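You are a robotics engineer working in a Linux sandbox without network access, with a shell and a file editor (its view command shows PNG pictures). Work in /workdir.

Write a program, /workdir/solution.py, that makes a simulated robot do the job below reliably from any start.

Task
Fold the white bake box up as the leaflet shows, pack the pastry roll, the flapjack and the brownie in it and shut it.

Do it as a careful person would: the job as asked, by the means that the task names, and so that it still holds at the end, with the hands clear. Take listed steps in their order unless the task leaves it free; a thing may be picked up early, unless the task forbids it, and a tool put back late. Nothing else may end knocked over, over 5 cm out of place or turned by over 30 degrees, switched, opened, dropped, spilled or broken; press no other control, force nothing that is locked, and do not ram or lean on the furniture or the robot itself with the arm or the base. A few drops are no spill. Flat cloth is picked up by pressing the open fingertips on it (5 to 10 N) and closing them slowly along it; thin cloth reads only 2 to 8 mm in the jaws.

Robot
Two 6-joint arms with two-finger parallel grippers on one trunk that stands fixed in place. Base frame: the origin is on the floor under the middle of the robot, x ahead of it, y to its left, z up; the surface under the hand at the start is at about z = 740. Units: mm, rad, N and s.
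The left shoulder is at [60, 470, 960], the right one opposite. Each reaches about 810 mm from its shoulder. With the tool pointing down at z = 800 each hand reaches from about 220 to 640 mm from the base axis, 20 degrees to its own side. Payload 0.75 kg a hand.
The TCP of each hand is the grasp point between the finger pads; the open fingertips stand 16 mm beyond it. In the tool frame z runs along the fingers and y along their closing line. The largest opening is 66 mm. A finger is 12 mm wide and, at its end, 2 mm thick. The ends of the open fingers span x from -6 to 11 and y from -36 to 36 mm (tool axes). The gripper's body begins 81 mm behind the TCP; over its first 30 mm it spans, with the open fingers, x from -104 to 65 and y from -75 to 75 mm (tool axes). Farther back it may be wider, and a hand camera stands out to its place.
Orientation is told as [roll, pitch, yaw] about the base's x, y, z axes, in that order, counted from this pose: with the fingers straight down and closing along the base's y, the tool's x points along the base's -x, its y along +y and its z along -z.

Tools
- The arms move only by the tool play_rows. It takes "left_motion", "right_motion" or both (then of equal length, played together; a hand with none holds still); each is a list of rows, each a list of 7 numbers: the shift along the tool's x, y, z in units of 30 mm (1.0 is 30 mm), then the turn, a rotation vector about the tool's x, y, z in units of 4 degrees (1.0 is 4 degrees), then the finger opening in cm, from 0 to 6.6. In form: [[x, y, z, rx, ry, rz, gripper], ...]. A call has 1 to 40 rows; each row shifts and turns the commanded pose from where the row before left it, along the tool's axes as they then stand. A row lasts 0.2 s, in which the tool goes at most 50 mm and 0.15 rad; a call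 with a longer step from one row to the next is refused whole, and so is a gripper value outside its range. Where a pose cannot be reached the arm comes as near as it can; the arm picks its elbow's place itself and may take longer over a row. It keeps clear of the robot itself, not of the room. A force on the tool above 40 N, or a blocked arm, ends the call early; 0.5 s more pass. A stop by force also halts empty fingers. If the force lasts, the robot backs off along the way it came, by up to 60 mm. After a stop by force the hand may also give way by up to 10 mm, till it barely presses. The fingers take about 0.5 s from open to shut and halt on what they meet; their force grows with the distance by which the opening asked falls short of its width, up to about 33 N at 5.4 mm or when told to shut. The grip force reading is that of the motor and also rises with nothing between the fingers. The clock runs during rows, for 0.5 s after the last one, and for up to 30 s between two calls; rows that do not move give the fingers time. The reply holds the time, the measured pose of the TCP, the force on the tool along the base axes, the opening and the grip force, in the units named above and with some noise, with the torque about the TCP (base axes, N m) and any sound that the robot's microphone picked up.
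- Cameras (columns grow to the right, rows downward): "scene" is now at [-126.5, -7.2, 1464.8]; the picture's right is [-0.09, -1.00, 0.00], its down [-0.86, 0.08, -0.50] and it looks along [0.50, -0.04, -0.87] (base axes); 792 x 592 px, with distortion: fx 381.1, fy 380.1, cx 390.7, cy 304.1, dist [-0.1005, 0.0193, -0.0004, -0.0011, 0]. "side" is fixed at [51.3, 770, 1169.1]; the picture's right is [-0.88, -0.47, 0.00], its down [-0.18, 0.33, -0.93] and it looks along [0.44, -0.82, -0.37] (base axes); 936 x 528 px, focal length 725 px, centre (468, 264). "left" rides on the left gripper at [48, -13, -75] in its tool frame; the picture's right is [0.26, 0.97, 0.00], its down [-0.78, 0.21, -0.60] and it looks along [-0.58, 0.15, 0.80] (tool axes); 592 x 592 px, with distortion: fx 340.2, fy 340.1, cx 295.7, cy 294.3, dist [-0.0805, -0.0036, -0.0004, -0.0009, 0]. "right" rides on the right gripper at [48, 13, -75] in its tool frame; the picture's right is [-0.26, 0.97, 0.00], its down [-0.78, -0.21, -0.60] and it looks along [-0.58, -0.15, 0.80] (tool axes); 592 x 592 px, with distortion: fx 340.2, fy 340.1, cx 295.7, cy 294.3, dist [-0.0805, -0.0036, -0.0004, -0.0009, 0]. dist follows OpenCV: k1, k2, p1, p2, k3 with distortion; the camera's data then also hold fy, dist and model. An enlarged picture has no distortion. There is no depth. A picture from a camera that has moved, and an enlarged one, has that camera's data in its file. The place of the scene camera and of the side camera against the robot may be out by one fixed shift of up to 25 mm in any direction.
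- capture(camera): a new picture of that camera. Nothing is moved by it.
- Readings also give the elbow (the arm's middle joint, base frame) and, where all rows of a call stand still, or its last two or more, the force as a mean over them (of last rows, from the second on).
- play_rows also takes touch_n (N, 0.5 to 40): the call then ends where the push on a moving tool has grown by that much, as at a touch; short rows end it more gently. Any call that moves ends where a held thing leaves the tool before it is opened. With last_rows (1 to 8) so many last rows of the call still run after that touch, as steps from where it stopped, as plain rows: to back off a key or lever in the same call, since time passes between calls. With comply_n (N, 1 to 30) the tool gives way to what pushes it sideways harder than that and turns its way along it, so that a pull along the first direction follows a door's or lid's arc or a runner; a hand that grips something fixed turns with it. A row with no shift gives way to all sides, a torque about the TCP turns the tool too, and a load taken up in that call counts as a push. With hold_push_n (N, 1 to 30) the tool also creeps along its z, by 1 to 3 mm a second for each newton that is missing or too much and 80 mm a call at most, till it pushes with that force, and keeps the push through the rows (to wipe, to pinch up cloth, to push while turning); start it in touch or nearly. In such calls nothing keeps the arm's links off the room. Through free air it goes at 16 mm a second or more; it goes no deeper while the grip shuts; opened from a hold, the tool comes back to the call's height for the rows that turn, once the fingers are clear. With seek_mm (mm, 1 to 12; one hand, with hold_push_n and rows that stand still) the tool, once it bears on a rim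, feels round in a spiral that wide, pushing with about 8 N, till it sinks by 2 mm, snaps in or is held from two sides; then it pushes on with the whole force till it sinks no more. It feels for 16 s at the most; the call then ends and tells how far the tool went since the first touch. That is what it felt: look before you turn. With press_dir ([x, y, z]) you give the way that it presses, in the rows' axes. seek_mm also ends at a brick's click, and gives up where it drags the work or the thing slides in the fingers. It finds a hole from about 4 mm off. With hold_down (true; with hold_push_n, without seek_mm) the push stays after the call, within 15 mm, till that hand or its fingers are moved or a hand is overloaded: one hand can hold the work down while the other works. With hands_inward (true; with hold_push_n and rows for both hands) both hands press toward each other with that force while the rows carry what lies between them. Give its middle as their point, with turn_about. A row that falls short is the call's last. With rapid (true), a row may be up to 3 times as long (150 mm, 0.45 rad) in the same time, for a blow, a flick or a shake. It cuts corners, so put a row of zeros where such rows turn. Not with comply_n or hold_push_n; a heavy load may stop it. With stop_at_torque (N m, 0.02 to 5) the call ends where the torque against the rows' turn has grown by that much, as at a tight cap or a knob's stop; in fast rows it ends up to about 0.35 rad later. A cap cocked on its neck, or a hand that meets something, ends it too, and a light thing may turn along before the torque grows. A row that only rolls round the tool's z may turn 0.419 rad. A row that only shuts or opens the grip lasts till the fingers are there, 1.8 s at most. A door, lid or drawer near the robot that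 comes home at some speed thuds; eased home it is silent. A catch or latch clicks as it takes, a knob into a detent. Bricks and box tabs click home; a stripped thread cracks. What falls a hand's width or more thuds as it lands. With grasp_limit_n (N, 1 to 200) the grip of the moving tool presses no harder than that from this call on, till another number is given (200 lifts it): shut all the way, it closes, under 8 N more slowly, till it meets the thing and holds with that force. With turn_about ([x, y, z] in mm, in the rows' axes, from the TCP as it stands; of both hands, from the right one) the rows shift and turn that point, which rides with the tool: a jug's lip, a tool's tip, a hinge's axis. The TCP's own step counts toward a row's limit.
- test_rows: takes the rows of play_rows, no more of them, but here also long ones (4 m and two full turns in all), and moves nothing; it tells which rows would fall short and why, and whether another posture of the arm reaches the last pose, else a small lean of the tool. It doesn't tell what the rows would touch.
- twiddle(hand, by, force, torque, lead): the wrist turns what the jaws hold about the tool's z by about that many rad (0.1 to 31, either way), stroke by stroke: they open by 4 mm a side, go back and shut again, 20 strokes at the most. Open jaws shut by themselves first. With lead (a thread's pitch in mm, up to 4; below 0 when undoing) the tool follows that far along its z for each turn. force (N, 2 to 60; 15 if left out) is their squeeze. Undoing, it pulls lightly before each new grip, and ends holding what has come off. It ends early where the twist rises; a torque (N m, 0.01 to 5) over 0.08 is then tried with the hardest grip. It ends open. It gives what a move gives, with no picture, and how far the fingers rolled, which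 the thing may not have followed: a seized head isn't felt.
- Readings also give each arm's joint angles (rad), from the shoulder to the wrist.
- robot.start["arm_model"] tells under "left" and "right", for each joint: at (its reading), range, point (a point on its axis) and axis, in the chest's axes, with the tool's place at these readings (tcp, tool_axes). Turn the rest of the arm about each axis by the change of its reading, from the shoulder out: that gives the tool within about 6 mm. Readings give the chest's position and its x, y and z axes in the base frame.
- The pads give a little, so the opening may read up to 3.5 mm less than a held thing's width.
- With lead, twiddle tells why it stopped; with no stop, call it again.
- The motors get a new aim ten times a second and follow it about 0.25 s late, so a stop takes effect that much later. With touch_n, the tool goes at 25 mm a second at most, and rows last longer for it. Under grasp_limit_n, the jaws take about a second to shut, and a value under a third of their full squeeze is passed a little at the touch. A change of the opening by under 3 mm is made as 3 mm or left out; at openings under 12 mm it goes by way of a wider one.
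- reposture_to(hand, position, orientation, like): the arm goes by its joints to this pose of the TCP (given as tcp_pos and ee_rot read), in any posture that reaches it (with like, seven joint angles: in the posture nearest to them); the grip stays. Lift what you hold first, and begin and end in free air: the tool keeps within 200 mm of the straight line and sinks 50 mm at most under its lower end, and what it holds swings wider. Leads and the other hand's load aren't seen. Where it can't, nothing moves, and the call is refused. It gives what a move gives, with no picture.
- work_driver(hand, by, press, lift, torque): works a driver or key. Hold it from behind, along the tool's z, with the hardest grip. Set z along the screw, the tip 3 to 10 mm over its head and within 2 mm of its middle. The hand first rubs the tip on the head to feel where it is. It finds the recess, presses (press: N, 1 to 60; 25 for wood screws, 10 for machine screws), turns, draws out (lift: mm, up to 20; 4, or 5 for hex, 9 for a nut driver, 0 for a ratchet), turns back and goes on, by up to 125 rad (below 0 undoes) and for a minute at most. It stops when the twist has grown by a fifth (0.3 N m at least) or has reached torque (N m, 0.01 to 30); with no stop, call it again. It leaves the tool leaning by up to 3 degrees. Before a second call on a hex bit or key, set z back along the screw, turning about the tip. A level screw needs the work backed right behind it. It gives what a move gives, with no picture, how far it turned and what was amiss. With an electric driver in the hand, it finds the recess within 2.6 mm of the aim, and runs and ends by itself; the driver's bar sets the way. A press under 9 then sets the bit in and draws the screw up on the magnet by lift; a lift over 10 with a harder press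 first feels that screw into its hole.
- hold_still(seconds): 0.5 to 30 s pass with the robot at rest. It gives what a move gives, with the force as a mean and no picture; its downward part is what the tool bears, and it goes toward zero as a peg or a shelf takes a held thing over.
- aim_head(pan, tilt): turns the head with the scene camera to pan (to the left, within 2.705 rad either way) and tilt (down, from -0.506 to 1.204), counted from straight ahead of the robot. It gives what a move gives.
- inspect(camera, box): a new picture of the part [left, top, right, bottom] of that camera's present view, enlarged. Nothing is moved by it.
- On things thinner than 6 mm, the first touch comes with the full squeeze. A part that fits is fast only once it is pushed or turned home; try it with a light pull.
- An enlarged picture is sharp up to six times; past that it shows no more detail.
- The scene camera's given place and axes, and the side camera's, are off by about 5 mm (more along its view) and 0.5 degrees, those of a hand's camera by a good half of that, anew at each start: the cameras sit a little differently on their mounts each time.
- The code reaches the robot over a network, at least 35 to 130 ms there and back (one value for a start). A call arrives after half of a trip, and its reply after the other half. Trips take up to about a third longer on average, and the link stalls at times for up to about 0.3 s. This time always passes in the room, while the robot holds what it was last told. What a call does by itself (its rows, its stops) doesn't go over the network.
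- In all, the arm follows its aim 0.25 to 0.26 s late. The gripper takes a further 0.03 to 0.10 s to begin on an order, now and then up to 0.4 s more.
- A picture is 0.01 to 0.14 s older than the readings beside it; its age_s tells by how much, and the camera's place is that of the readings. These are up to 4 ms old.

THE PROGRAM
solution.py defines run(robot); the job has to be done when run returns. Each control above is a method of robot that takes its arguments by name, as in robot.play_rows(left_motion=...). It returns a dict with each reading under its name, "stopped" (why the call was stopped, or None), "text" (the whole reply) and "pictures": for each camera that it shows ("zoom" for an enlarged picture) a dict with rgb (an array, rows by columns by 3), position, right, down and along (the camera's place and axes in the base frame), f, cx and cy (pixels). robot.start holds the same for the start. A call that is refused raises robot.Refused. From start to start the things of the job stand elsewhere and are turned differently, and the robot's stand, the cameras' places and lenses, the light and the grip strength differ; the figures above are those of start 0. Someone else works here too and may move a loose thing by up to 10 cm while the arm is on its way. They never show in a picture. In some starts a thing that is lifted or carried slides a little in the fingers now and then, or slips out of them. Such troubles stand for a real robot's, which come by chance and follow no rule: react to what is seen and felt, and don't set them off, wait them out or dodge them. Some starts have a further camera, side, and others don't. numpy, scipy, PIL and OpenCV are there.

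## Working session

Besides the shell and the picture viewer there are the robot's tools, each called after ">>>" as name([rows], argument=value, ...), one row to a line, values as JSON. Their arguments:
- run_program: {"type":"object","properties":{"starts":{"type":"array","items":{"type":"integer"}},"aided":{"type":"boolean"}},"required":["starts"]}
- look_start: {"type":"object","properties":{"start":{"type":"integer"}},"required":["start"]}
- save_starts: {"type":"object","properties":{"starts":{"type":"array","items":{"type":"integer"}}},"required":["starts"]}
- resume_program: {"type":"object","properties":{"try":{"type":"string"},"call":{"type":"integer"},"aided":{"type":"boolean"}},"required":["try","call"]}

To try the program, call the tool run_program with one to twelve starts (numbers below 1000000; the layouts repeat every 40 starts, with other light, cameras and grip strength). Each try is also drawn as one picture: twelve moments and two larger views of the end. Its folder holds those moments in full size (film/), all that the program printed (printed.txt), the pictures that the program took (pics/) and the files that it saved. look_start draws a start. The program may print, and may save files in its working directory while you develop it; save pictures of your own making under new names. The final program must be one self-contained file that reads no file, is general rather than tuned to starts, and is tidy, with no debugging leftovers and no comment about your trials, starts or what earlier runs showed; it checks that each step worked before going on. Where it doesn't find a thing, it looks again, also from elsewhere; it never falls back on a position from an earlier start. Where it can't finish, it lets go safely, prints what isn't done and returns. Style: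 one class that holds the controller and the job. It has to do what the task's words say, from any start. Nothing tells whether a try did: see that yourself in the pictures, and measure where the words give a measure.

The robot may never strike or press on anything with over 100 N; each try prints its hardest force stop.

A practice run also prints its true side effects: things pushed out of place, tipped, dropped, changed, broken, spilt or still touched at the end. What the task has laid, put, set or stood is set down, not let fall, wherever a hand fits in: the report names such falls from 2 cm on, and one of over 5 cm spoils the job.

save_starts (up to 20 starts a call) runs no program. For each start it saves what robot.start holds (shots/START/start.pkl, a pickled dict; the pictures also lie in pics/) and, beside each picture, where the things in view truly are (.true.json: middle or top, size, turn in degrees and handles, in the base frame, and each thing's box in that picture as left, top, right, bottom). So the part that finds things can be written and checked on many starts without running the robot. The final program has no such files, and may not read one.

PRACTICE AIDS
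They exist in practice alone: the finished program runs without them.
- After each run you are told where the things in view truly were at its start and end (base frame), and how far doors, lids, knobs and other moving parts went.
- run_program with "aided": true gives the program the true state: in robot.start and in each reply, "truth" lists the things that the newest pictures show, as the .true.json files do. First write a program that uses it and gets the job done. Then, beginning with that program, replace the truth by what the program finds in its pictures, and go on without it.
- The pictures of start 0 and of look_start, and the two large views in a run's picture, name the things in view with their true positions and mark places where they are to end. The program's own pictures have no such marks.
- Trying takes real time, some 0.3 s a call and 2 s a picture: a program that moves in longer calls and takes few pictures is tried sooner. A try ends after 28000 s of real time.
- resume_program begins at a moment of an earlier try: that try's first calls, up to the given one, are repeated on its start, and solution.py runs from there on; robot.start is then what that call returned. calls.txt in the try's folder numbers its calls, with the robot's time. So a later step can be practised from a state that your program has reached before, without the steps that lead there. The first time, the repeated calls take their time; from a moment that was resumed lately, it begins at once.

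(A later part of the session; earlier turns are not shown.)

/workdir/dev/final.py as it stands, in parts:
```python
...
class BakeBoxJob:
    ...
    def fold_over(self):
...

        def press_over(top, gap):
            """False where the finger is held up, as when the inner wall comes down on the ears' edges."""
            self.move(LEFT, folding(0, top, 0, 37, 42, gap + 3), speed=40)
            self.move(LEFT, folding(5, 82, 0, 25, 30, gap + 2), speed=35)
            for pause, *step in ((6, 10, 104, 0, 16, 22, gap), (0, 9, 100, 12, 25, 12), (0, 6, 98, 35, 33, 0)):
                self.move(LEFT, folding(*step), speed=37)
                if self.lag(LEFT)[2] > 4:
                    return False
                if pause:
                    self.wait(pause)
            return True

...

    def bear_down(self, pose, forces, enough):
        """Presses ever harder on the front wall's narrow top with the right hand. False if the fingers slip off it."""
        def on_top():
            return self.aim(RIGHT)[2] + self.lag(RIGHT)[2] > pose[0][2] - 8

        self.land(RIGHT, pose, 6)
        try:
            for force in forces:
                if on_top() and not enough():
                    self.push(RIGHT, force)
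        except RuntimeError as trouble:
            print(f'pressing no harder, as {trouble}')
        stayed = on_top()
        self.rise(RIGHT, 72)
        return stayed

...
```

>>> resume_program(try="085_start75", call=423, aided=true)

```text
start 75: the program ran to its end; ended at 1218 s after 87 calls; force stops 2, the hardest at 40 N; side effects: none; picture: runs/086_start75/film.png
truly, at the start (base frame, mm): white bake box middle [464.0, -83.0, 741.0], turned 173.0 degrees; pastry roll middle [578.0, 320.0, 758.0], turned -25.0 degrees; white bake box inside top [464.0, -85.0, 743.0], turned 173.0 degrees; flapjack middle [542.0, 254.0, 755.0], turned -34.0 degrees; brownie middle [504.0, 186.0, 756.0], turned -21.0 degrees; baking sheet middle [542.0, 254.0, 744.0], turned -29.0 degrees; orange t-shirt middle [584.0, 554.0, 775.0], its own corners (two of the hem, then the upper outer ends) [[644.0, 578.0, 741.0], [593.0, 531.0, 741.0], [478.0, 565.0, 741.0], [560.0, 593.0, 741.0]], the middle of its top edge [568.0, 575.0, 817.0], 17% lying open; white bake box right side middle [348.0, -69.0, 741.0], turned to 0.0 degrees (shut 90.0, open 0.0); white bake box right back ear middle [336.0, -168.0, 741.0], turned to 0.0 degrees (shut 90.0, open 0.0); white bake box right front ear middle [360.0, 30.0, 741.0], turned to -0.0 degrees (shut 90.0, open 0.0); white bake box inner wall middle [483.0, 73.0, 741.0], turned to -0.0 degrees (shut 90.0, open 0.0); white bake box right lid wing middle [335.0, -266.0, 741.0], turned to 0.0 degrees (shut 90.0, open 0.0); white bake box back wall middle [452.0, -182.0, 741.0], turned to -0.0 degrees (shut 90.0, open 0.0); white bake box wall top middle [480.0, 45.0, 741.0], turned to -0.0 degrees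 (shut 90.0, open 0.0); white bake box front wall middle [476.0, 16.0, 741.0], turned to -0.0 degrees (shut 90.0, open 0.0); white bake box lid middle [441.0, -276.0, 741.0], turned to 0.0 degrees (shut 90.0, open 0.0)
truly, at the end (base frame, mm): white bake box middle [368.0, -115.0, 742.0], turned 180.0 degrees; pastry roll middle [578.0, 320.0, 758.0], turned -25.0 degrees; white bake box inside top [368.0, -117.0, 743.0], turned 180.0 degrees; flapjack middle [542.0, 254.0, 755.0], turned -34.0 degrees; brownie middle [504.0, 186.0, 756.0], turned -21.0 degrees; white bake box wall top middle [368.0, -44.0, 792.0], turned to 90.9 degrees (shut 90.0, open 0.0); white bake box inner wall middle [368.0, -48.0, 767.0], turned to 88.3 degrees (shut 90.0, open 0.0); white bake box front wall middle [368.0, -41.0, 767.0], turned to 89.4 degrees (shut 90.0, open 0.0); white bake box left front ear middle [430.0, -44.0, 767.0], turned to 89.6 degrees (shut 90.0, open 0.0); white bake box right front ear middle [305.0, -44.0, 767.0], turned to 89.6 degrees (shut 90.0, open 0.0); white bake box left side middle [459.0, -115.0, 767.0], turned to 89.3 degrees (shut 90.0, open 0.0); white bake box right side middle [276.0, -114.0, 767.0], turned to 89.3 degrees (shut 90.0, open 0.0); white bake box left back ear middle [431.0, -186.0, 767.0], turned to 90.2 degrees (shut 90.0, open 0.0); white bake box right back ear middle [304.0, -185.0, 767.0], turned to 90.5 degrees (shut 90.0, open 0.0); white bake box back wall middle [367.0, -215.0, 742.0], turned to -0.1 degrees (shut 90.0, open 0.0); white bake box lid middle [367.0, -309.0, 741.0], turned to 0.1 degrees (shut 90.0, open 0.0)
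truly, parts that move: white bake box right side turns from 90 (shut) to 0 (open) degrees: 0 at the start, 0 to 137 on the way, 89.3 at the end; white bake box right back ear turns from 90 (shut) to 0 (open) degrees: 0 at the start, -3.5 to 152.9 on the way, 90.5 at the end; white bake box right front ear turns from 90 (shut) to 0 (open) degrees: -0 at the start, -3.4 to 142.8 on the way, 89.6 at the end; white bake box inner wall turns from 90 (shut) to 0 (open) degrees: -0 at the start, -0 to 109.1 on the way, 88.3 at the end; white bake box right lid wing turns from 90 (shut) to 0 (open) degrees: 0 at the start, 0 to 1.1 on the way, 0.8 at the end; white bake box back wall turns from 90 (shut) to 0 (open) degrees: -0 at the start, -0.9 to 4.9 on the way, -0.1 at the end; white bake box wall top turns from 90 (shut) to 0 (open) degrees: -0 at the start, -0.4 to 97.6 on the way, 90.9 at the end; white bake box front wall turns from 90 (shut) to 0 (open) degrees: -0 at the start, -0.7 to 96.7 on the way, 89.4 at the end
[482] pressing no harder, as stopped in row 1 (right hand): the force on the tool passed its limit at 40 N (the readings are from after the stop); the commanded pose is now the measured one
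[509] pressing no harder, as stopped in row 1 (right hand): the force on the tool passed its limit at 40 N (the readings are from after the stop); the commanded pose is now the measured one
ended at step 11 call 510 time 1217.8
```

>>> resume_program(try="085_start77", call=412, aided=true)

```text
start 77: the program ran to its end; ended at 1173 s after 78 calls; force stops 1, the hardest at 40 N; side effects: none; picture: runs/087_start77/film.png
truly, at the start (base frame, mm): white bake box middle [444.0, -159.0, 741.0], turned -170.0 degrees; pastry roll middle [432.0, 235.0, 758.0], turned 124.0 degrees; white bake box inside top [444.0, -160.0, 743.0], turned -170.0 degrees; flapjack middle [497.0, 272.0, 755.0], turned 115.0 degrees; brownie middle [565.0, 311.0, 756.0], turned 128.0 degrees; white bake box right front ear middle [311.0, -81.0, 741.0], turned to -0.0 degrees (shut 90.0, open 0.0); white bake box right side middle [329.0, -179.0, 741.0], turned to 0.0 degrees (shut 90.0, open 0.0); white bake box front wall middle [426.0, -60.0, 741.0], turned to -0.0 degrees (shut 90.0, open 0.0); white bake box wall top middle [421.0, -32.0, 741.0], turned to -0.0 degrees (shut 90.0, open 0.0); white bake box inner wall middle [416.0, -4.0, 741.0], turned to -0.0 degrees (shut 90.0, open 0.0); baking sheet middle [497.0, 272.0, 744.0], turned 120.0 degrees; white bake box right back ear middle [346.0, -277.0, 741.0], turned to 0.0 degrees (shut 90.0, open 0.0); white bake box back wall middle [462.0, -257.0, 741.0], turned to -0.0 degrees (shut 90.0, open 0.0); white bake box left front ear middle [542.0, -39.0, 741.0], turned to -0.0 degrees (shut 90.0, open 0.0); white bake box left side middle [559.0, -138.0, 741.0], turned to 0.0 degrees (shut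 90.0, open 0.0); white bake box right lid wing middle [374.0, -372.0, 741.0], turned to 0.0 degrees (shut 90.0, open 0.0)
truly, at the end (base frame, mm): white bake box middle [376.0, -117.0, 742.0], turned 179.0 degrees; pastry roll middle [432.0, 235.0, 758.0], turned 124.0 degrees; white bake box inside top [376.0, -119.0, 743.0], turned 179.0 degrees; flapjack middle [497.0, 272.0, 755.0], turned 115.0 degrees; brownie middle [565.0, 311.0, 756.0], turned 128.0 degrees; white bake box wall top middle [377.0, -46.0, 792.0], turned to 91.2 degrees (shut 90.0, open 0.0); white bake box front wall middle [377.0, -43.0, 767.0], turned to 89.4 degrees (shut 90.0, open 0.0); white bake box inner wall middle [377.0, -50.0, 767.0], turned to 88.0 degrees (shut 90.0, open 0.0); white bake box left front ear middle [439.0, -47.0, 767.0], turned to 89.6 degrees (shut 90.0, open 0.0); white bake box right front ear middle [314.0, -45.0, 767.0], turned to 89.6 degrees (shut 90.0, open 0.0); white bake box left side middle [467.0, -119.0, 767.0], turned to 89.3 degrees (shut 90.0, open 0.0); white bake box right side middle [284.0, -115.0, 767.0], turned to 89.3 degrees (shut 90.0, open 0.0); white bake box left back ear middle [437.0, -189.0, 768.0], turned to 90.0 degrees (shut 90.0, open 0.0); white bake box right back ear middle [311.0, -186.0, 768.0], turned to 90.2 degrees (shut 90.0, open 0.0); white bake box back wall middle [374.0, -217.0, 742.0], turned to -0.3 degrees (shut 90.0, open 0.0); white bake box lid middle [372.0, -311.0, 741.0], turned to 0.2 degrees (shut 90.0, open 0.0)
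truly, parts that move: white bake box right front ear turns from 90 (shut) to 0 (open) degrees: -0 at the start, -8.7 to 141.5 on the way, 89.6 at the end; white bake box right side turns from 90 (shut) to 0 (open) degrees: 0 at the start, 0 to 140.4 on the way, 89.3 at the end; white bake box front wall turns from 90 (shut) to 0 (open) degrees: -0 at the start, -1.1 to 94.7 on the way, 89.4 at the end; white bake box wall top turns from 90 (shut) to 0 (open) degrees: -0 at the start, -0.4 to 93.9 on the way, 91.2 at the end; white bake box inner wall turns from 90 (shut) to 0 (open) degrees: -0 at the start, -0 to 108.7 on the way, 88 at the end; white bake box right back ear turns from 90 (shut) to 0 (open) degrees: 0 at the start, -8.9 to 152.6 on the way, 90.2 at the end; white bake box back wall turns from 90 (shut) to 0 (open) degrees: -0 at the start, -0.9 to 4.5 on the way, -0.3 at the end; white bake box left front ear turns from 90 (shut) to 0 (open) degrees: -0 at the start, -2.7 to 141.8 on the way, 89.6 at the end
[489] pressing no harder, as stopped in row 1 (right hand): the force on the tool passed its limit at 40 N (the readings are from after the stop); the commanded pose is now the measured one
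ended at step 11 call 490 time 1173.0
```

>>> resume_program(try="085_start70", call=433, aided=true)

```text
start 70: the program ran to its end; ended at 1279 s after 126 calls; force stops 2, the hardest at 45 N; side effects: none; picture: runs/088_start70/film.png
truly, at the start (base frame, mm): white bake box middle [401.0, -303.0, 741.0], turned 172.0 degrees; pastry roll middle [330.0, 134.0, 758.0], turned 66.0 degrees; white bake box inside top [401.0, -304.0, 743.0], turned 172.0 degrees; flapjack middle [396.0, 99.0, 755.0], turned 57.0 degrees; brownie middle [465.0, 62.0, 756.0], turned 70.0 degrees; white bake box right front ear middle [300.0, -186.0, 741.0], turned to -0.0 degrees (shut 90.0, open 0.0); white bake box front wall middle [415.0, -204.0, 741.0], turned to -0.0 degrees (shut 90.0, open 0.0); white bake box right side middle [285.0, -285.0, 741.0], turned to 0.0 degrees (shut 90.0, open 0.0); white bake box wall top middle [420.0, -175.0, 741.0], turned to -0.0 degrees (shut 90.0, open 0.0); white bake box inner wall middle [424.0, -147.0, 741.0], turned to -0.0 degrees (shut 90.0, open 0.0); white bake box right back ear middle [270.0, -384.0, 741.0], turned to 0.0 degrees (shut 90.0, open 0.0); white bake box back wall middle [386.0, -401.0, 741.0], turned to -0.0 degrees (shut 90.0, open 0.0); white bake box left front ear middle [531.0, -221.0, 741.0], turned to -0.0 degrees (shut 90.0, open 0.0); white bake box left side middle [517.0, -320.0, 741.0], turned to 0.0 degrees (shut 90.0, open 0.0); white bake box left back ear middle [502.0, -418.0, 741.0], turned to 0.0 degrees (shut 90.0, open 0.0); baking sheet middle [396.0, 99.0, 744.0], turned 62.0 degrees
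truly, at the end (base frame, mm): white bake box middle [375.0, -127.0, 742.0], turned 179.0 degrees; pastry roll middle [330.0, 134.0, 758.0], turned 66.0 degrees; white bake box inside top [375.0, -129.0, 743.0], turned 179.0 degrees; flapjack middle [396.0, 99.0, 755.0], turned 57.0 degrees; brownie middle [465.0, 62.0, 756.0], turned 70.0 degrees; white bake box wall top middle [375.0, -56.0, 792.0], turned to 90.8 degrees (shut 90.0, open 0.0); white bake box front wall middle [375.0, -53.0, 767.0], turned to 89.4 degrees (shut 90.0, open 0.0); white bake box inner wall middle [375.0, -60.0, 767.0], turned to 88.4 degrees (shut 90.0, open 0.0); white bake box right front ear middle [313.0, -56.0, 767.0], turned to 89.6 degrees (shut 90.0, open 0.0); white bake box left front ear middle [438.0, -57.0, 767.0], turned to 89.6 degrees (shut 90.0, open 0.0); white bake box right side middle [283.0, -126.0, 767.0], turned to 89.4 degrees (shut 90.0, open 0.0); white bake box left side middle [467.0, -128.0, 767.0], turned to 89.4 degrees (shut 90.0, open 0.0); white bake box right back ear middle [311.0, -197.0, 767.0], turned to 89.8 degrees (shut 90.0, open 0.0); white bake box left back ear middle [437.0, -198.0, 767.0], turned to 89.9 degrees (shut 90.0, open 0.0); baking sheet middle [396.0, 99.0, 744.0], turned 62.0 degrees; white bake box back wall middle [374.0, -227.0, 742.0], turned to -0.0 degrees (shut 90.0, open 0.0)
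truly, parts that move: white bake box right front ear turns from 90 (shut) to 0 (open) degrees: -0 at the start, -7.8 to 142.3 on the way, 89.6 at the end; white bake box front wall turns from 90 (shut) to 0 (open) degrees: -0 at the start, -1.5 to 95.8 on the way, 89.4 at the end; white bake box right side turns from 90 (shut) to 0 (open) degrees: 0 at the start, 0 to 140 on the way, 89.4 at the end; white bake box wall top turns from 90 (shut) to 0 (open) degrees: -0 at the start, -0.5 to 97.6 on the way, 90.8 at the end; white bake box inner wall turns from 90 (shut) to 0 (open) degrees: -0 at the start, -0 to 108.6 on the way, 88.4 at the end; white bake box right back ear turns from 90 (shut) to 0 (open) degrees: 0 at the start, -8 to 152.5 on the way, 89.8 at the end; white bake box back wall turns from 90 (shut) to 0 (open) degrees: -0 at the start, -1 to 2.5 on the way, -0 at the end; white bake box left front ear turns from 90 (shut) to 0 (open) degrees: -0 at the start, -10 to 139.7 on the way, 89.6 at the end
[464] trying again, as stopped in row 2 (right hand): the force on the tool passed its limit at 45 N (the readings are from after the stop); the commanded pose is now the measured one
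[533] pressing no harder, as stopped in row 1 (right hand): the force on the tool passed its limit at 40 N (the readings are from after the stop); the commanded pose is now the measured one
ended at step 11 call 559 time 1279.0
```

```bash
cd /workdir; for r in 086_start75 087_start77 088_start70; do echo "### $r"; ./lk $r | grep -v "look\|withdraw\|ease" | sed 's/press_over/po/;s/<genexpr>//;s/bear_down/bd/'; done | cut -c1-120
```

```text
### 086_start75
[423] === 10 lock the front wall t=1024
[423] * try (lock_front)
[448] ~fo: | l -37,161,55 lag -4,-1,-3 w56 g0
[452] ~fo: fr84 LFE88 RFE88 | l -37,97,59 lag 3,0,3 w59 g0
[453] ~po<: TILT5 fr97 to43 in10 ba5 LFE124 RS79 RFE139 | l -37,58,56 lag 3,1,3 w58 g0
[454] ~po<: to56 ba-0 LFE121 RFE127 | l -36,61,50 lag 3,-1,3 w42 g3
[455] ~po<: fr94 to64 in12 LFE124 RFE124 | l -37,64,45 lag 3,-6,9 w30 g6
[456] ~po<: to55 in6 LFE108 RFE111 | l -37,58,49 lag 2,-0,2 w63 g0
[457] ~po<: fr86 to70 in12 LFE102 RS83 RFE101 | l -36,62,49 lag 1,-1,2 w44 g2
[458] ~po<: to93 LFE99 RS91 RFE98 | l -37,65,45 lag 2,-1,-1 w31 g3
[460] ~po<: in20 LFE96 RFE96 | l -37,59,41 lag 3,2,1 w32 g0
[461] ~po<: fr89 to98 in49 LFE90 RFE90 | l -38,58,31 lag 0,3,-8 w33 g1
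[462] ~fo: in56 | l -38,61,20 lag -1,-0,-2 w29 g2
[463] ~fo: to83 in82 RS89 | l -38,71,12 lag -0,-5,5 w18 g22
[464] ~squeeze<fo: in78 | l -38,70,12 lag -0,-4,4 w27 g2
[465] ~fo: to77 in92 | l -38,71,12 lag 0,-3,4 w16 g22
[466] ~squeeze<fo: to81 in85 | l -38,70,12 lag -0,-0,2 w26 g1
[467] ~fo: to72 in100 | l -38,71,12 lag -1,-1,2 w14 g22
[468] ~squeeze<fo: in102 | l -38,70,12 lag -4,5,-7 w27 g1
[469] ~fo: in109 | l -38,71,12 lag -4,3,-7 w8 g22
[473] ~: TILT1 | r 66,72,75 lag -2,0,1 w0 g16
[478] ~land<bd: TILT2 | r 66,72,54 lag 1,0,2 w0 g16
[479] ~push<bd: TILT2 in107 | r 66,72,54 lag 1,-0,1 w0 g16
[480] <> heard: click, click
[480] STOP  1 (right hand): the force on the tool passed its limit at 40 N
[482] ~push<bd: TILT1 to80 in100 | r 65,72,56 lag -1,-0,-1 w0 g0
[484] ~: | r 66,-50,80 lag 2,0,3 w0 g0
[485] ~: | l -38,75,6 lag 1,-1,1 w45 g0
[494] * try (fold_front)
[504] ~land<bd: to83 in96 | r -0,69,54 lag -0,-2,-1 w0 g15
[505] ~push<bd: to87 in92 | r -0,69,54 lag -0,-2,-1 w0 g15
[506] ~push<bd: to90 in89 | r -0,69,54 lag -0,-2,-2 w0 g16
[507] STOP  1 (right hand): the force on the tool passed its limit at 40 N
[509] ~push<bd: | r 0,67,53 lag 0,0,-0 w0 g0
[510] = end: fr89 to91 in88(90) LS89 LFE90 LBE90 RS89 RFE90 RBE90
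### 087_start77
[412] === 10 lock the front wall t=985
[412] * try (lock_front)
[436] ~fo: | l -37,162,55 lag 1,2,-1 w55 g0
[440] ~fo: fr82 LFE88 RS82 RFE88 | l -37,97,59 lag 2,1,1 w58 g0
[441] ~po<: TILT4 fr95 to45 in10 ba4 LFE118 RFE129 | l -37,58,56 lag 3,1,2 w58 g0
[442] ~po<: fr93 to60 in12 ba-0 LFE111 RFE109 | l -36,61,50 lag 3,-1,2 w42 g2
[443] ~po<: fr88 to89 LFE108 RS91 RFE101 | l -37,64,45 lag 3,-1,1 w29 g5
[445] ~po<: LFE106 | l -37,59,41 lag 5,2,6 w33 g0
[446] ~po<: to71 in4 LFE92 RS87 RFE89 | l -37,58,49 lag 1,0,-2 w65 g0
[447] ~po<: fr80 to86 in10 LFE89 | l -36,62,49 lag 1,1,-3 w44 g2
[448] ~po<: fr82 to82 in35 RS90 | l -37,65,45 lag 1,-1,-3 w31 g6
[450] ~po<: fr89 to94 in65 | l -37,59,41 lag -5,9,-23 w33 g1
[451] ~po<: to92 in62 | l -38,58,31 lag -3,4,-14 w33 g0
[452] ~fo: in66 | l -38,61,20 lag -3,1,-7 w28 g1
[453] ~fo: TILT1 to73 in99 RS88 | l -38,70,12 lag -3,-4,3 w14 g19
[454] ~squeeze<fo: in93 | l -38,70,12 lag -2,-3,2 w26 g1
[455] ~fo: to72 in109 | l -38,70,12 lag -2,-0,1 w9 g23
[459] ~: | r 66,72,75 lag 1,-0,3 w0 g18
[461] ~land<bd: to78 in103 | r 66,72,54 lag 0,1,1 w0 g18
[462] <> heard: click, click
[462] ~push<bd: to80 in100 | r 66,72,54 lag 0,1,0 w0 g18
[464] ~: | r 66,-50,80 lag 0,-1,-2 w0 g18
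[465] ~: | l -38,70,12 lag 2,0,4 w45 g0
[474] * try (fold_front)
[484] ~land<bd: to81 | r 0,69,54 lag -1,-1,-1 w0 g18
[485] ~push<bd: to90 in89 | r 0,70,54 lag -0,-1,-2 w0 g17
[486] ~push<bd: | r 0,70,54 lag -0,-2,-2 w0 g18
[487] STOP  1 (right hand): the force on the tool passed its limit at 40 N
[489] ~push<bd: | r -1,68,53 lag 0,0,0 w0 g0
[490] = end: fr89 to91 in88(90) LS89 LFE90 LBE90 RS89 RFE90 RBE90
### 088_start70
[433] === 10 lock the front wall t=988
[433] * try (lock_front)
[456] ~fo: | l -37,159,55 lag -1,2,1 w56 g0
[458] ~fo: TILT1 fr86 LFE89 RS82 RFE89 | l -37,97,59 lag 1,1,-1 w59 g0
[459] ~po<: TILT3 fr96 to38 in15 ba2 LFE122 RFE137 | l -37,58,56 lag 4,3,2 w59 g0
[460] ~po<: fr93 to56 in20 ba-0 LFE112 RFE111 | l -36,61,50 lag 4,-1,2 w42 g2
[461] ~po<: in28 | l -37,64,45 lag 5,-2,7 w30 g10
[462] STOP  2 (right hand): the force on the tool passed its limit at 45 N
[464] ~po<: fr91 to65 in21 LFE96 RS86 RFE96 | l -31,65,50 lag 0,0,0 w42 g1
[464] TROUBLE  2 (right hand): the force on the tool passed its limit at 45 N
[480] * try (lock_front)
[506] ~fo: | l -37,139,45 lag -1,1,1 w56 g0
[510] ~fo: fr81 LFE88 RFE88 | l -37,97,49 lag 2,2,-0 w59 g0
[511] ~po<: fr92 to52 in22 LFE99 RFE99 | l -37,56,43 lag 4,1,4 w62 g0
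[512] ~po<: fr88 to66 LFE94 RFE94 | l -36,61,50 lag 2,3,-2 w42 g2
[513] ~po<: to98 in58 LFE90 RS90 RFE90 | l -37,64,45 lag -4,7,-21 w28 g3
[515] ~po<: | l -37,59,41 lag -8,9,-27 w33 g1
[516] ~po<: to96 | l -38,58,31 lag -5,5,-17 w33 g1
[517] ~fo: in63 | l -38,61,20 lag -4,3,-10 w27 g2
[518] ~fo: fr90 to72 in109 RS88 | l -38,70,12 lag -3,2,-2 w8 g21
[524] ~: TILT1 | r 66,72,75 lag -0,-0,0 w0 g23
[529] ~land<bd: TILT2 | r 66,72,54 lag 0,0,2 w0 g23
[530] ~push<bd: TILT2 | r 66,72,54 lag 0,0,2 w0 g23
[531] <> heard: click, click
[531] STOP  1 (right hand): the force on the tool passed its limit at 40 N
[533] ~push<bd: TILT1 to82 in99 | r 65,74,57 lag -1,0,-1 w0 g0
[535] ~: | r 66,-50,80 lag 1,1,-2 w0 g0
[536] ~: | l -40,71,11 lag -1,0,-1 w45 g0
[545] * try (fold_front)
[555] ~land<bd: to83 in96 | r 0,70,54 lag 0,1,0 w0 g26
[556] ~push<bd: to90 in89 | r 0,70,54 lag 0,-0,-1 w0 g26
[557] ~push<bd: | r 0,70,54 lag 0,-0,-1 w0 g26
[558] ~push<bd: | r 0,70,54 lag 0,-0,-1 w0 g26
[559] = end: fr89 to91 in88(90) LS89 LFE90 LBE90 RS89 RFE90 RBE90
```

```bash
cd /workdir && ls && wc -l src/*.py && cat build.sh && grep -n "def " src/p3.py
```

```text
build.sh
dev
geo.py
go.sh
gx.sh
lg
lk
pics
rect.py
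rs
runs
shots
solution.py
src
src_080
start0
v
  574 src/p1.py
  481 src/p2.py
  686 src/p3.py
 1741 total
#!/bin/sh
cd /workdir; cat src/p1.py src/p2.py src/p3.py > dev/final.py; python -c "import sys; sys.path.insert(0,'dev'); import final" && wc -l dev/final.py
3:    def insist(self, done, act, tries=4, measure=None):
18:    def misplaced(self, target):
21:    def draw_near(self):
23:        def target():
26:        def act():
36:    def place(self, target, tolerance=12):
39:    def carry_box(self, target):
45:        def pose(flip, box=None):
62:    def hinge(self, name):
68:    def crease(self, name, least, rest, station=None):
70:        def over(flip):
74:        def act():
98:    def pry(self, name, flip, misses):
107:        def pose(roll, width, opening=None):
110:        def load(roll):
113:        def holds():
137:    def bend(self, name, flip, peak):
141:        def pose(roll, opening=None):
166:    def stroke(self, name, flip, peak):
170:        def edge(angle):
173:        def touching(angle, most):
182:        def pose(roll, width, opening=None):
207:    def fold_other_side(self):
211:    def pin(self, point, lean=33):
217:    def fold_ear(self, name, sx, sy):
221:        def pose(angle, flip, upright=None, opening=None):
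245:    def fold_ears(self, side, sx):
250:    def lift_front(self, kink):
255:        def anchor(flip):
258:        def pose(y, z, width=46):
285:    def raise_front(self):
289:    def fold_over(self):
295:        def anchor(flip):
298:        def pose(inside, roll, width):
302:        def folding(force, top, inner, along, roll, gap=0):
306:        def press_over(top, gap):
341:    def ease_pinch(self):
349:    def bear_down(self, pose, forces, enough):
351:        def on_top():
365:    def lock_front(self):
367:        def ridge(flip, y=72, z=54):
386:    def measure_front(self):
398:    def seat_front(self):
400:        def ridge(flip, y=69.5):
407:    def fold_front(self):
413:    def raise_back(self):
415:        def pose(back, flip, opening=None):
441:    def grasp(self, name):
460:        def pose(place, tilt=0, lean=lean):
467:    def put(self, name):
506:    def spread(self):
516:    def packed(self, name, neatly=True):
526:    def pack(self, name):
527:        def act():
538:    def press(self, pose, force):
543:    def sweep_lid(self, flip):
548:        def sweep(back, lid, along, lean, width=0, off=2.5):
572:    def tuck_flap(self, flip):
574:        def backing(lid):
578:        def astride(lid, flap, along=26, off=1.5):
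598:    def leave_lid(self, flip):
608:    def shut_lid(self):
618:    def measure_lid(self):
623:    def press_lid(self):
635:    def shut(self):
636:        def raised():
639:        def act():
650:    def steps(self):
671:    def work(self):
685:def run(robot):
```

```bash
cd /workdir && sed -n 1,62p src/p3.py && sed -n 248,412p src/p3.py
```

```text
    # ------------------------------------------------------------ moving the box

    def insist(self, done, act, tries=4, measure=None):
        """Acts until done() holds; after a try that went wrong the hands draw back and the box is measured anew."""
        for _ in range(tries):
            if done():
                return
            try:
                act()
            except self.troubles as trouble:
                print(f'trying again, as {trouble}')
                self.withdraw()
                doubtful = [name for name in HINGES if self.doubt[name] > 5]
                measure() if measure and doubtful else self.survey(*doubtful)
        if not done():
            raise RuntimeError(f'{tries} tries did not do it')

    def misplaced(self, target):
        return np.hypot(*(self.box - target)[:2]) + 2.5 * abs(wrap(self.box[2] - target[2]))

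    def draw_near(self):
        """Presses the fingertips on the flat blank and draws it, without turning it, to where it is easy to reach."""
        def target():
            return np.array([408 + max(0, -0.8 * wrap(self.box[2], 180)), FOR_WALLS[1], self.box[2]])

        def act():
            flip = self.best_flip(lambda f: [self.pose((0, -30, CARD), 90 + f)])
            self.hover(lambda: self.pose((0, -30, CARD), 90 + flip, opening=66), height=60)
            self.land(RIGHT, self.pose((0, -30, CARD), 90 + flip, opening=66), 5)
            self.box = target()
            self.move(RIGHT, self.pose((0, -30, CARD), 90 + flip), speed=60)
            self.survey()

        self.insist(lambda: self.misplaced(target()) < 30, act)

    def place(self, target, tolerance=12):
        self.insist(lambda: self.misplaced(target) < tolerance, lambda: self.carry_box(target), 7)

    def carry_box(self, target):
        """Pinches a side wall that stands, the nearer if both do, and slides the box by it towards the target."""
        wall, sx = ('right side', -1) if self.angle['right side'] > 60 else ('left side', 1)
        turn = wrap(target[2] - self.box[2])
        end = np.array([*(target[:2] if abs(turn) < 80 else self.box[:2]), self.box[2] + np.clip(turn, -80, 80)])

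        def pose(flip, box=None):
            box = self.box if box is None else box
            return placed(self.spot(wall, (sx * 121, 0, 0)), box), rz(box[2]) @ tilted(90 + flip), 22

        flip = self.best_flip(lambda f: [pose(f, box) for box in np.linspace(self.box, end, 4)])
        self.hover(lambda: pose(flip), height=max(85, self.box_height() + 25))
        self.descend(RIGHT, pose(flip))
        self.squeeze(RIGHT, 0, 15)
        if self.opening(RIGHT) < 0.9 or self.lag(RIGHT)[2] > 8:
            raise RuntimeError('the wall is not between the fingers')
        self.move(RIGHT, *[pose(flip, box)[:2] for box in np.linspace(self.box, end, 4)[1:]], speed=80, spin=0.3)
        self.box = end
        self.squeeze(RIGHT, 22)
        self.survey()

    # ------------------------------------------------------------ creasing

    def hinge(self, name):
        self.park(LEFT)

    def lift_front(self, kink):
        """The right hand holds the base while the left slides a finger under the inner wall and lifts the front.

        For the finger to get under it, the inner wall is first kinked up at the upper crease, by at least this angle.
        """
        def anchor(flip):
            return self.stand((0, -15, CARD), 90, 30, 0, flip)

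        def pose(y, z, width=46):
            tool = rz(self.box[2]) @ ry(-10) @ rx(-np.interp(y, (70, 110), (48, 38))) @ DOWN
            return self.world((-15, y, z)) - tool[:, 1] * width / 2, tool, width

        if self.angle['front'] < 10:
            self.crease('top', kink, 20, FOR_WALLS)
        self.place(FOR_WALLS, 20)
        flip = self.best_flip(lambda f: [anchor(f)])
        self.hover(lambda: anchor(flip), height=max(80, self.box_height() + 20))
        self.land(RIGHT, anchor(flip), 11)
        _, y, z = self.spot('inner', (0, 180, -1.5))
        low = max(3.5, z - 24)
        under = y - 0.78 * (z - low)
        reach, turn = np.hypot(under - 74, low), bearing((under - 74, low))
        path = [(74 + min(r, reach) * cos(a), min(r, reach) * sin(a))
                for r, a in ((95, 11), (87, 23), (77, 42), (73, 60), (72, 78), (72, 96)) if a > turn + 4]
        self.travel(LEFT, pose(y + 9, low, 60), 90)
        self.move(LEFT, pose(y + 9, low + 8, 60), grasp_limit_n=200)
        self.settle(LEFT)
        self.expect('front', 52, 15)
        self.expect('top', self.angle['top'] + 8, 8)
        self.move(LEFT, pose(y + 7, low, 60), pose(under, low, 60), *[pose(*point) for point in path], speed=35)
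        self.wait(8)
        self.move(LEFT, pose(95, 68), pose(118, 52), pose(149, 92), speed=60)
        self.rise(LEFT, 140)
        self.survey('front')

    def raise_front(self):
        kinks = itertools.count(8.5, 3)
        self.insist(lambda: self.angle['front'] > 38, lambda: self.lift_front(next(kinks)))

    def fold_over(self):
        """The right hand holds the back down while the left folds the inner wall over the ears, into the box.

        One fingertip keeps the front wall nearly upright from outside while the other does the folding; that one sets
        the upper crease first, by pressing close to it. Then both hold the wall shut, with its tabs over their slots.
        """
        def anchor(flip):
            return self.pose((0, -100, CARD), 90 + flip, 25, -90, 56)

        def pose(inside, roll, width):
            tool = rz(self.box[2]) @ ry(0.5 * roll - 25) @ rx(-roll) @ DOWN
            return self.world(inside) + tool[:, 1] * width / 2, tool, width

        def folding(force, top, inner, along, roll, gap=0):
            inside = self.spot('inner', (-38, 131.9 + along, -2.7), {'front': 90, 'top': top, 'inner': inner})
            return (*pose(inside, roll, (75.5 + gap - inside[1]) / cos(roll)), -force * EZ)

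        def press_over(top, gap):
            """False where the finger is held up, as when the inner wall comes down on the ears' edges."""
            self.move(LEFT, folding(0, top, 0, 37, 42, gap + 3), speed=40)
            self.move(LEFT, folding(5, 82, 0, 25, 30, gap + 2), speed=35)
            for pause, *step in ((6, 10, 104, 0, 16, 22, gap), (0, 9, 100, 12, 25, 12), (0, 6, 98, 35, 33, 0)):
                self.move(LEFT, folding(*step), speed=37)
                if self.lag(LEFT)[2] > 4:
                    return False
                if pause:
                    self.wait(pause)
            return True

        self.place(FOR_LOCKING, 10)
        flip = self.best_flip(lambda f: [anchor(f)])
        self.hover(lambda: anchor(flip), height=125)
        self.land(RIGHT, anchor(flip), 10)
        self.look()
        drop = 10 * (self.angle['top'] > 38)
        first = pose((-38, self.spot('inner', (0, 165, 0))[1] + 16, 74 - drop), 42, 56)
        self.travel(LEFT, first, 115)
        self.move(LEFT, first, grasp_limit_n=200)
        self.settle(LEFT)
        self.doubt.update(dict.fromkeys(('front', 'top', 'inner'), 25))
        self.move(LEFT, pose((-38, 75, 78 - drop), 42, 58), speed=40)
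        if not any(press_over(top, gap) for top, gap in ((62 + 1.6 * drop, 1), (70, 3), (64, 4))):
            raise RuntimeError('the finger is caught on top of the wall')
        self.move(LEFT, folding(3, 97, 55, 38, 0), speed=40)
        tip, tool, _ = pose((-38, 65.5, 12), 0, 10)
        for force in (2, 7, 11, 11, 11):
            self.move(LEFT, (tip, tool, 0, -force * EZ), (), (), speed=30)
            if self.opening(LEFT) < 12:
                return self.ease_pinch()
            self.squeeze(LEFT, 26)
        raise RuntimeError('the inner wall does not swing home')

    def ease_pinch(self):
        """Slackens the left hand's grip till the inner wall can slide down in it."""
        self.push(LEFT, 2)
        self.squeeze(LEFT, 0, 9)
        if self.last['left_finger_force'] > 15:
            self.squeeze(LEFT, 14)
            self.squeeze(LEFT, 0, 9)

    def bear_down(self, pose, forces, enough):
        """Presses ever harder on the front wall's narrow top with the right hand. False if the fingers slip off it."""
        def on_top():
            return self.aim(RIGHT)[2] + self.lag(RIGHT)[2] > pose[0][2] - 8

        self.land(RIGHT, pose, 6)
        try:
            for force in forces:
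                if on_top() and not enough():
                    self.push(RIGHT, force)
        except RuntimeError as trouble:
            print(f'pressing no harder, as {trouble}')
        stayed = on_top()
        self.rise(RIGHT, 72)
        return stayed

    def lock_front(self):
        """Folds the front wall over and, while the left hand holds it shut, presses its top till the tabs click."""
        def ridge(flip, y=72, z=54):
            return self.pose((66, y, z), 55 + flip, 28, -35, 0)

        if self.angle['front'] > 80 and self.seat_front() and self.clicked:
            return
        self.fold_over()
        self.rise(RIGHT, 80)
        flip = min((0, 180), key=lambda f: np.linalg.norm(ridge(f)[1] - self.tip_pose(RIGHT, self.goal[RIGHT])[1]))
        self.move(RIGHT, ridge(flip, -50, 80), ridge(flip, 72, 75), grasp_limit_n=200)
        for y in (72, 67, 77):
            if not self.clicked:
                self.bear_down(ridge(flip, y), (11, 14, 17, 20, 23), lambda: self.clicked)
        self.move(RIGHT, ridge(flip, -50, 80))
        self.move(LEFT, (None, None, 16, ZERO), (None, None, 45), ())
        self.rise(LEFT, 120)
        self.doubt.update(dict.fromkeys(SIDES, 4))
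        if not self.clicked:
            self.measure_front()

    def measure_front(self):
        if self.clicked:
            for name in HINGES:
                if name in ('front', 'top', 'inner') or self.angle[name] > 50:
                    self.expect(name, 90, 1.5)
        else:
            self.survey()
            self.choose([dict(front=90, top=80, inner=100)] + [
                dict(front=front, top=top, inner=inner) for front in (50, 60, 70)
                for top, inner in ((20, 0), (40, 5), (55, 15), (58, 50), (46, 65), (25, 70))])
        self.survey()

    def seat_front(self):
        """Presses the middle of the locked wall's top, so that the tabs go right home. False if it is missed."""
        def ridge(flip, y=69.5):
            return self.pose((0, y, 54), 90 + flip, opening=0)

        flip = self.best_flip(lambda f: [ridge(f)])
        self.hover(lambda: ridge(flip))
        return any(self.bear_down(ridge(flip, y), (11, 14, 16), lambda: False) for y in (69.5, 75, 64))

    def fold_front(self):
        self.insist(lambda: self.clicked, self.lock_front, 6, self.measure_front)
        self.measure_front()
        seated = []
        self.insist(lambda: any(seated), lambda: seated.append(self.seat_front()))
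```

```bash
cd /workdir && sed -n 632,690p src/p3.py; cat dev/wrap.py | head -120
```

```text
        self.expect('lid', 92, 8)
        self.survey('lid')

    def shut(self):
        def raised():
            return 180 - self.angle['back'] - self.angle['lid']

        def act():
            if raised() > 17:
                self.place(FOR_PACKING, 25)
                self.shut_lid()
            else:
                self.press_lid()

        self.insist(lambda: raised() < 2.5, act, 6, self.measure_lid)

    # ------------------------------------------------------------ the job

    def steps(self):
        return [
            ('find the flat box', self.find_blank),
            ('measure the right arm', lambda: self.calibrate(RIGHT)),
            ('draw the box near', self.draw_near),
            ('fold up the nearer side', lambda: self.crease(SIDES[int(cos(self.box[2]) < 0)], 77, 88)),
            ('turn the box square', lambda: self.place(FOR_WALLS)),
            ('measure both arms', lambda: self.calibrate(RIGHT, LEFT)),
            ('fold up the other side', self.fold_other_side),
            ('fold in the right ears', lambda: self.fold_ears('right', -1)),
            ('fold in the left ears', lambda: self.fold_ears('left', 1)),
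            ('raise the front wall', self.raise_front),
            ('lock the front wall', self.fold_front),
            ('fold the right wing', lambda: self.crease('right wing', 88, 94, FOR_NEAR_WING)),
            ('fold the left wing', lambda: self.crease('left wing', 88, 94, FOR_FAR_WING)),
            ('fold the flap', lambda: self.crease('flap', 50, 58, FOR_FLAP)),
            ('raise the back wall', lambda: self.insist(lambda: self.angle['back'] > 24, self.raise_back)),
            *[(f'pack the {name}', lambda name=name: self.pack(name)) for name in BAKES],
            ('shut the lid', self.shut),
        ]

    def work(self):
        steps = self.steps()
        try:
            while steps:
                steps[0][1]()
                print(f'done: {steps.pop(0)[0]}')
        except self.troubles as trouble:
            print(f'stopped, as {trouble}; not done: {", ".join(name for name, _ in steps)}')
            try:
                self.withdraw()
            except self.troubles as trouble:
                print(f'the hands could not be drawn back: {trouble}')


def run(robot):
    BakeBoxJob(robot).work()
"""Development wrapper: logs estimates against the truth, saves marks to resume from."""
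import sys, pickle, time, traceback, os
sys.path.insert(0,'/workdir/dev')
from final import *
import final
np.set_printoptions(precision=0,suppress=True,linewidth=200)
TRUE={'front':'front wall','top':'wall top','inner':'inner wall','back':'back wall','lid':'lid','flap':'lid flap','left wing':'left lid wing','right wing':'right lid wing'}
ABBR={n:''.join(w[0] for w in n.split()).upper() if ' ' in n else n[:2] for n in HINGES}
def fmt(v): return ','.join(f'{x:.0f}' for x in v)
class Lab(BakeBoxJob):
    first=0; until=99; cheat=0
    def __init__(self,robot):
        super().__init__(robot); self.calls=0; self.known={}; self.shown={}; self.step=0; self.file=open('log.txt','w'); self.looks=[]; self.depth=[]; self.pending=[]
    def note(self,s): print(f'[{self.calls}] {s}',file=self.file,flush=True)
    def call(self,name,**a):
        self.calls+=1
        try: r=super().call(name,**a)
        except self.robot.Refused as e: self.note(f'REFUSED {name} {str(e)[:200]}'); raise
        if 'truth' in r: self.known={t['name']:t for t in r['truth']}
        for l in r.get('text','').split('\n'):
            if re.search('heard|short|reach',l): self.note('  <> '+l[:200])
        h='left' if 'left_motion' in a or a.get('hand')=='left' else 'right'
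        if name in('play_rows','reposture_to'):
            with open('trace.txt','a') as f: print(self.calls,name[:4],h[0],len(a.get(h+'_motion',())),'q',np.round(self.read_joints(h),3).tolist(),'sent-q',np.round((self.sent[h]-self.read_joints(h))*1000).astype(int).tolist(),'F',fmt(self.last[h+'_contact_force']),'T',self.last[h+'_wrist_torque'],file=f)
        if r.get('stopped'): self.note('  STOP '+str(r['stopped'])[:200])
        return r
    def tang(self,n):
        t=self.known.get('white bake box '+TRUE.get(n,n)); return np.nan if t is None else t['now']
    def true_box(self):
        T={t['name']:t for t in self.last.get('truth',[])}
        if 'white bake box' not in T: return None
        b=T['white bake box']; A=[(0,0)]; B=[b['centre'][:2]]
        for k,v in {'right side':(-91.5,0),'left side':(91.5,0),'front wall':(0,74),'back wall':(0,-74)}.items():
            if 'white bake box '+k in T: A.append(v); B.append(T['white bake box '+k]['pivot'][:2])
        A=np.array(A,float);B=np.array(B,float); a=A-A.mean(0); bb=B-B.mean(0)
        yaw=np.degrees(np.arctan2((a[:,0]*bb[:,1]-a[:,1]*bb[:,0]).sum(),(a*bb).sum())) if len(A)>1 else b['yaw']-180
        return np.array([*(B.mean(0)-rz(yaw)[:2,:2]@A.mean(0)),yaw+wrap(b['yaw']-yaw,180)/2])
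    def say(self,tag,*hands,every=False):
        s=tag+':'; b=self.true_box()
        if b is not None:
            d=self.box-b; s+=f" box {fmt(b)} err {d[0]:.0f},{d[1]:.0f},{wrap(d[2]):.1f}"+(f" TILT{self.known['white bake box']['tilt']}" if self.known['white bake box']['tilt'] else '')
        else: s+=f' est {fmt(self.box)}'
        for n in HINGES:
            t,e,k=self.tang(n),self.angle[n],(n if hands else n+'*')
            if np.isnan(t):
                if not hands and abs(e-self.shown.get(k,0))>1.5: s+=f' {ABBR[n]}({e:.0f})'; self.shown[k]=e
            elif abs(t-self.shown.get(k,0))>1.5 or (not hands and abs(t-e)>4) or (every and abs(t)>1):
                s+=f" {ABBR[n]}{t:.0f}"+(f"({e:.0f})" if not hands and abs(t-e)>1.5 else ''); self.shown[n]=self.shown[k]=t
        for h in hands:
            s+=f" | {h[0]} {fmt(self.local(self.aim(h)))} lag {fmt(self.lag(h)@rz(self.box[2]))} w{self.opening(h):.0f} g{self.last[h+'_finger_force']:.0f}"
        self.note(s)
    def play(self,hand,steps,**o):
        try: super().play(hand,steps,**o)
        finally:
            f=sys._getframe(1); names=[]
            while f and len(names)<4: names.append(f.f_code.co_name); f=f.f_back
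            if 'settle' not in names: self.say('    ~'+'<'.join([n for n in names if n not in('move','inner','play','logged','act','<lambda>','insist','lock_front')][:2]),hand)
    fine=()
    def move(self,hand,*points,**o):
        if len(points)>2 and sys._getframe(1).f_code.co_name in self.fine:
            for p in points: super().move(hand,p,**o)
        else: super().move(hand,*points,**o)
    def view(self,camera,*a):
        v=super().view(camera,*a)
        self.pending.append(({k:x for k,x in v[0].items() if k not in('white','clear','smooth','rgb')},v[1],cv2.imencode('.png',v[0]['rgb'])[1])); self.pending=self.pending[-3:]
        return v
    def fit(self,views,state,slack):
        r=super().fit(views,state,slack); self.shares=getattr(self,'shares',[])+[r[2]]; return r
    def look(self,*hinges,hand=None):
        self.pending=[]; self.shares=[]; before=self.state(); doubt=dict(self.doubt)
        ok=super().look(*hinges,hand=hand)
        self.say(f"  look{'' if ok else ' FAILED'} {' '.join(ABBR[h] for h in hinges)} {(hand or '')[:1]} {'/'.join(f'{s:.2f}'[1:] if s<.995 else '1' for s in self.shares)}")
        b=self.true_box()
        pickle.dump(dict(views=self.pending,before=before,doubt=doubt,hinges=hinges,hand=hand,after=self.state(),ok=ok,true=np.r_[self.box if b is None else b,[self.tang(n) for n in HINGES]]),open(f'look{self.calls}.pkl','wb'))
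        if self.cheat and b is not None:
            wrong=[n for n in HINGES if abs(self.tang(n)-self.angle[n])>self.cheat]
            for n in wrong: self.expect(n,self.tang(n),2.)
            e=self.box-b-getattr(self,'gauge',np.array([-8,2.5,-0.2])); e[2]=wrap(e[2])
            if not ok or np.abs(e*[1,1,2]).max()>self.cheat: self.box=self.box-e; wrong.append('base')
            if wrong: self.note('  CHEAT '+' '.join(ABBR.get(n,n) for n in wrong))
            return True
        return ok
    def colour_view(self,camera,*zoom):
        v=super().colour_view(camera,*zoom)
        pickle.dump(dict(view=self.pending[-1],tints=self.tints[camera],truth={n:self.known.get(n) for n in BAKES},state=self.state(),bakes=self.bakes),open(f'colour{self.calls}.pkl','wb'))
        return v
    def find_bakes(self,wanted):
        try: super().find_bakes(wanted)
        finally:
            s='  bakes'
            for n,p in self.bakes.items():
                s+=f' {n[:2]} {fmt(self.local(placed(ZERO,p))[:2])},{wrap(p[2]-self.box[2]-90,180):.0f}'; t=self.known.get(n)
                if t: s+=f" (err {fmt(p[:2]-t['centre'][:2])},{wrap(p[2]-t['yaw'],90 if n=='brownie' else 180):.0f}"+(f" tilt {t['tilt']}" if t['tilt']>3 else '')+')'
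            self.note(s)
    def adjust(self,matches,fingers):
        super().adjust(matches,fingers)
        self.note('  calib '+' '.join(f"{m['pic']['camera'][0]}{len(m['points'])}" for m in matches)+' fingers '+str([len(f['points']) for f in fingers.values()]))
        for h in fingers: self.note(f"   {h} off {np.round(np.degrees(self.offset[h]),1).tolist()} cam {np.round(self.cam_error[h][:3],1).tolist()}")
        if self.true_box() is not None: self.gauge=self.box-self.true_box(); self.gauge[2]=wrap(self.gauge[2])
        self.say(f"   scene {fmt(self.cam_error['scene'][:3])}")
    def mark(self):
        d={k:v for k,v in self.__dict__.items() if k not in('robot','file','troubles','pending','first','until','cheat','fine')}
        d['last']={k:v for k,v in self.last.items() if k!='pictures'}
        d['scene']=self.scene and {k:v for k,v in self.scene.items() if k not in('white','clear','smooth','tints','unhidden')}
        if d['scene']: d['scene']['rgb']=np.zeros(self.scene['rgb'].shape[:2]+(0,),np.uint8)
        pickle.dump(d,open(f'mark{self.calls}.pkl','wb'))
    def restore(self,run,call):
        import glob
        self.__dict__.update(pickle.load(open(glob.glob(f'/workdir/runs/{run}*/mark{call}.pkl')[0],'rb'))); self.first=self.step
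        if self.__dict__.pop('fresh',0):
            self.last=self.robot.start
            for h in HANDS: self.resync(h)
    def insist(self,done,act,tries=4,measure=None):
        def logged():
            self.mark(); self.note(f'* try ({getattr(act,"__qualname__","").replace("BakeBoxJob.","").split(".")[0]})')
            try: act()
            except self.troubles as e: self.note(f'TROUBLE {e}'); raise
        return super().insist(done,logged,tries,measure)
    def steps(self):
        def logged(k,name,f):
```

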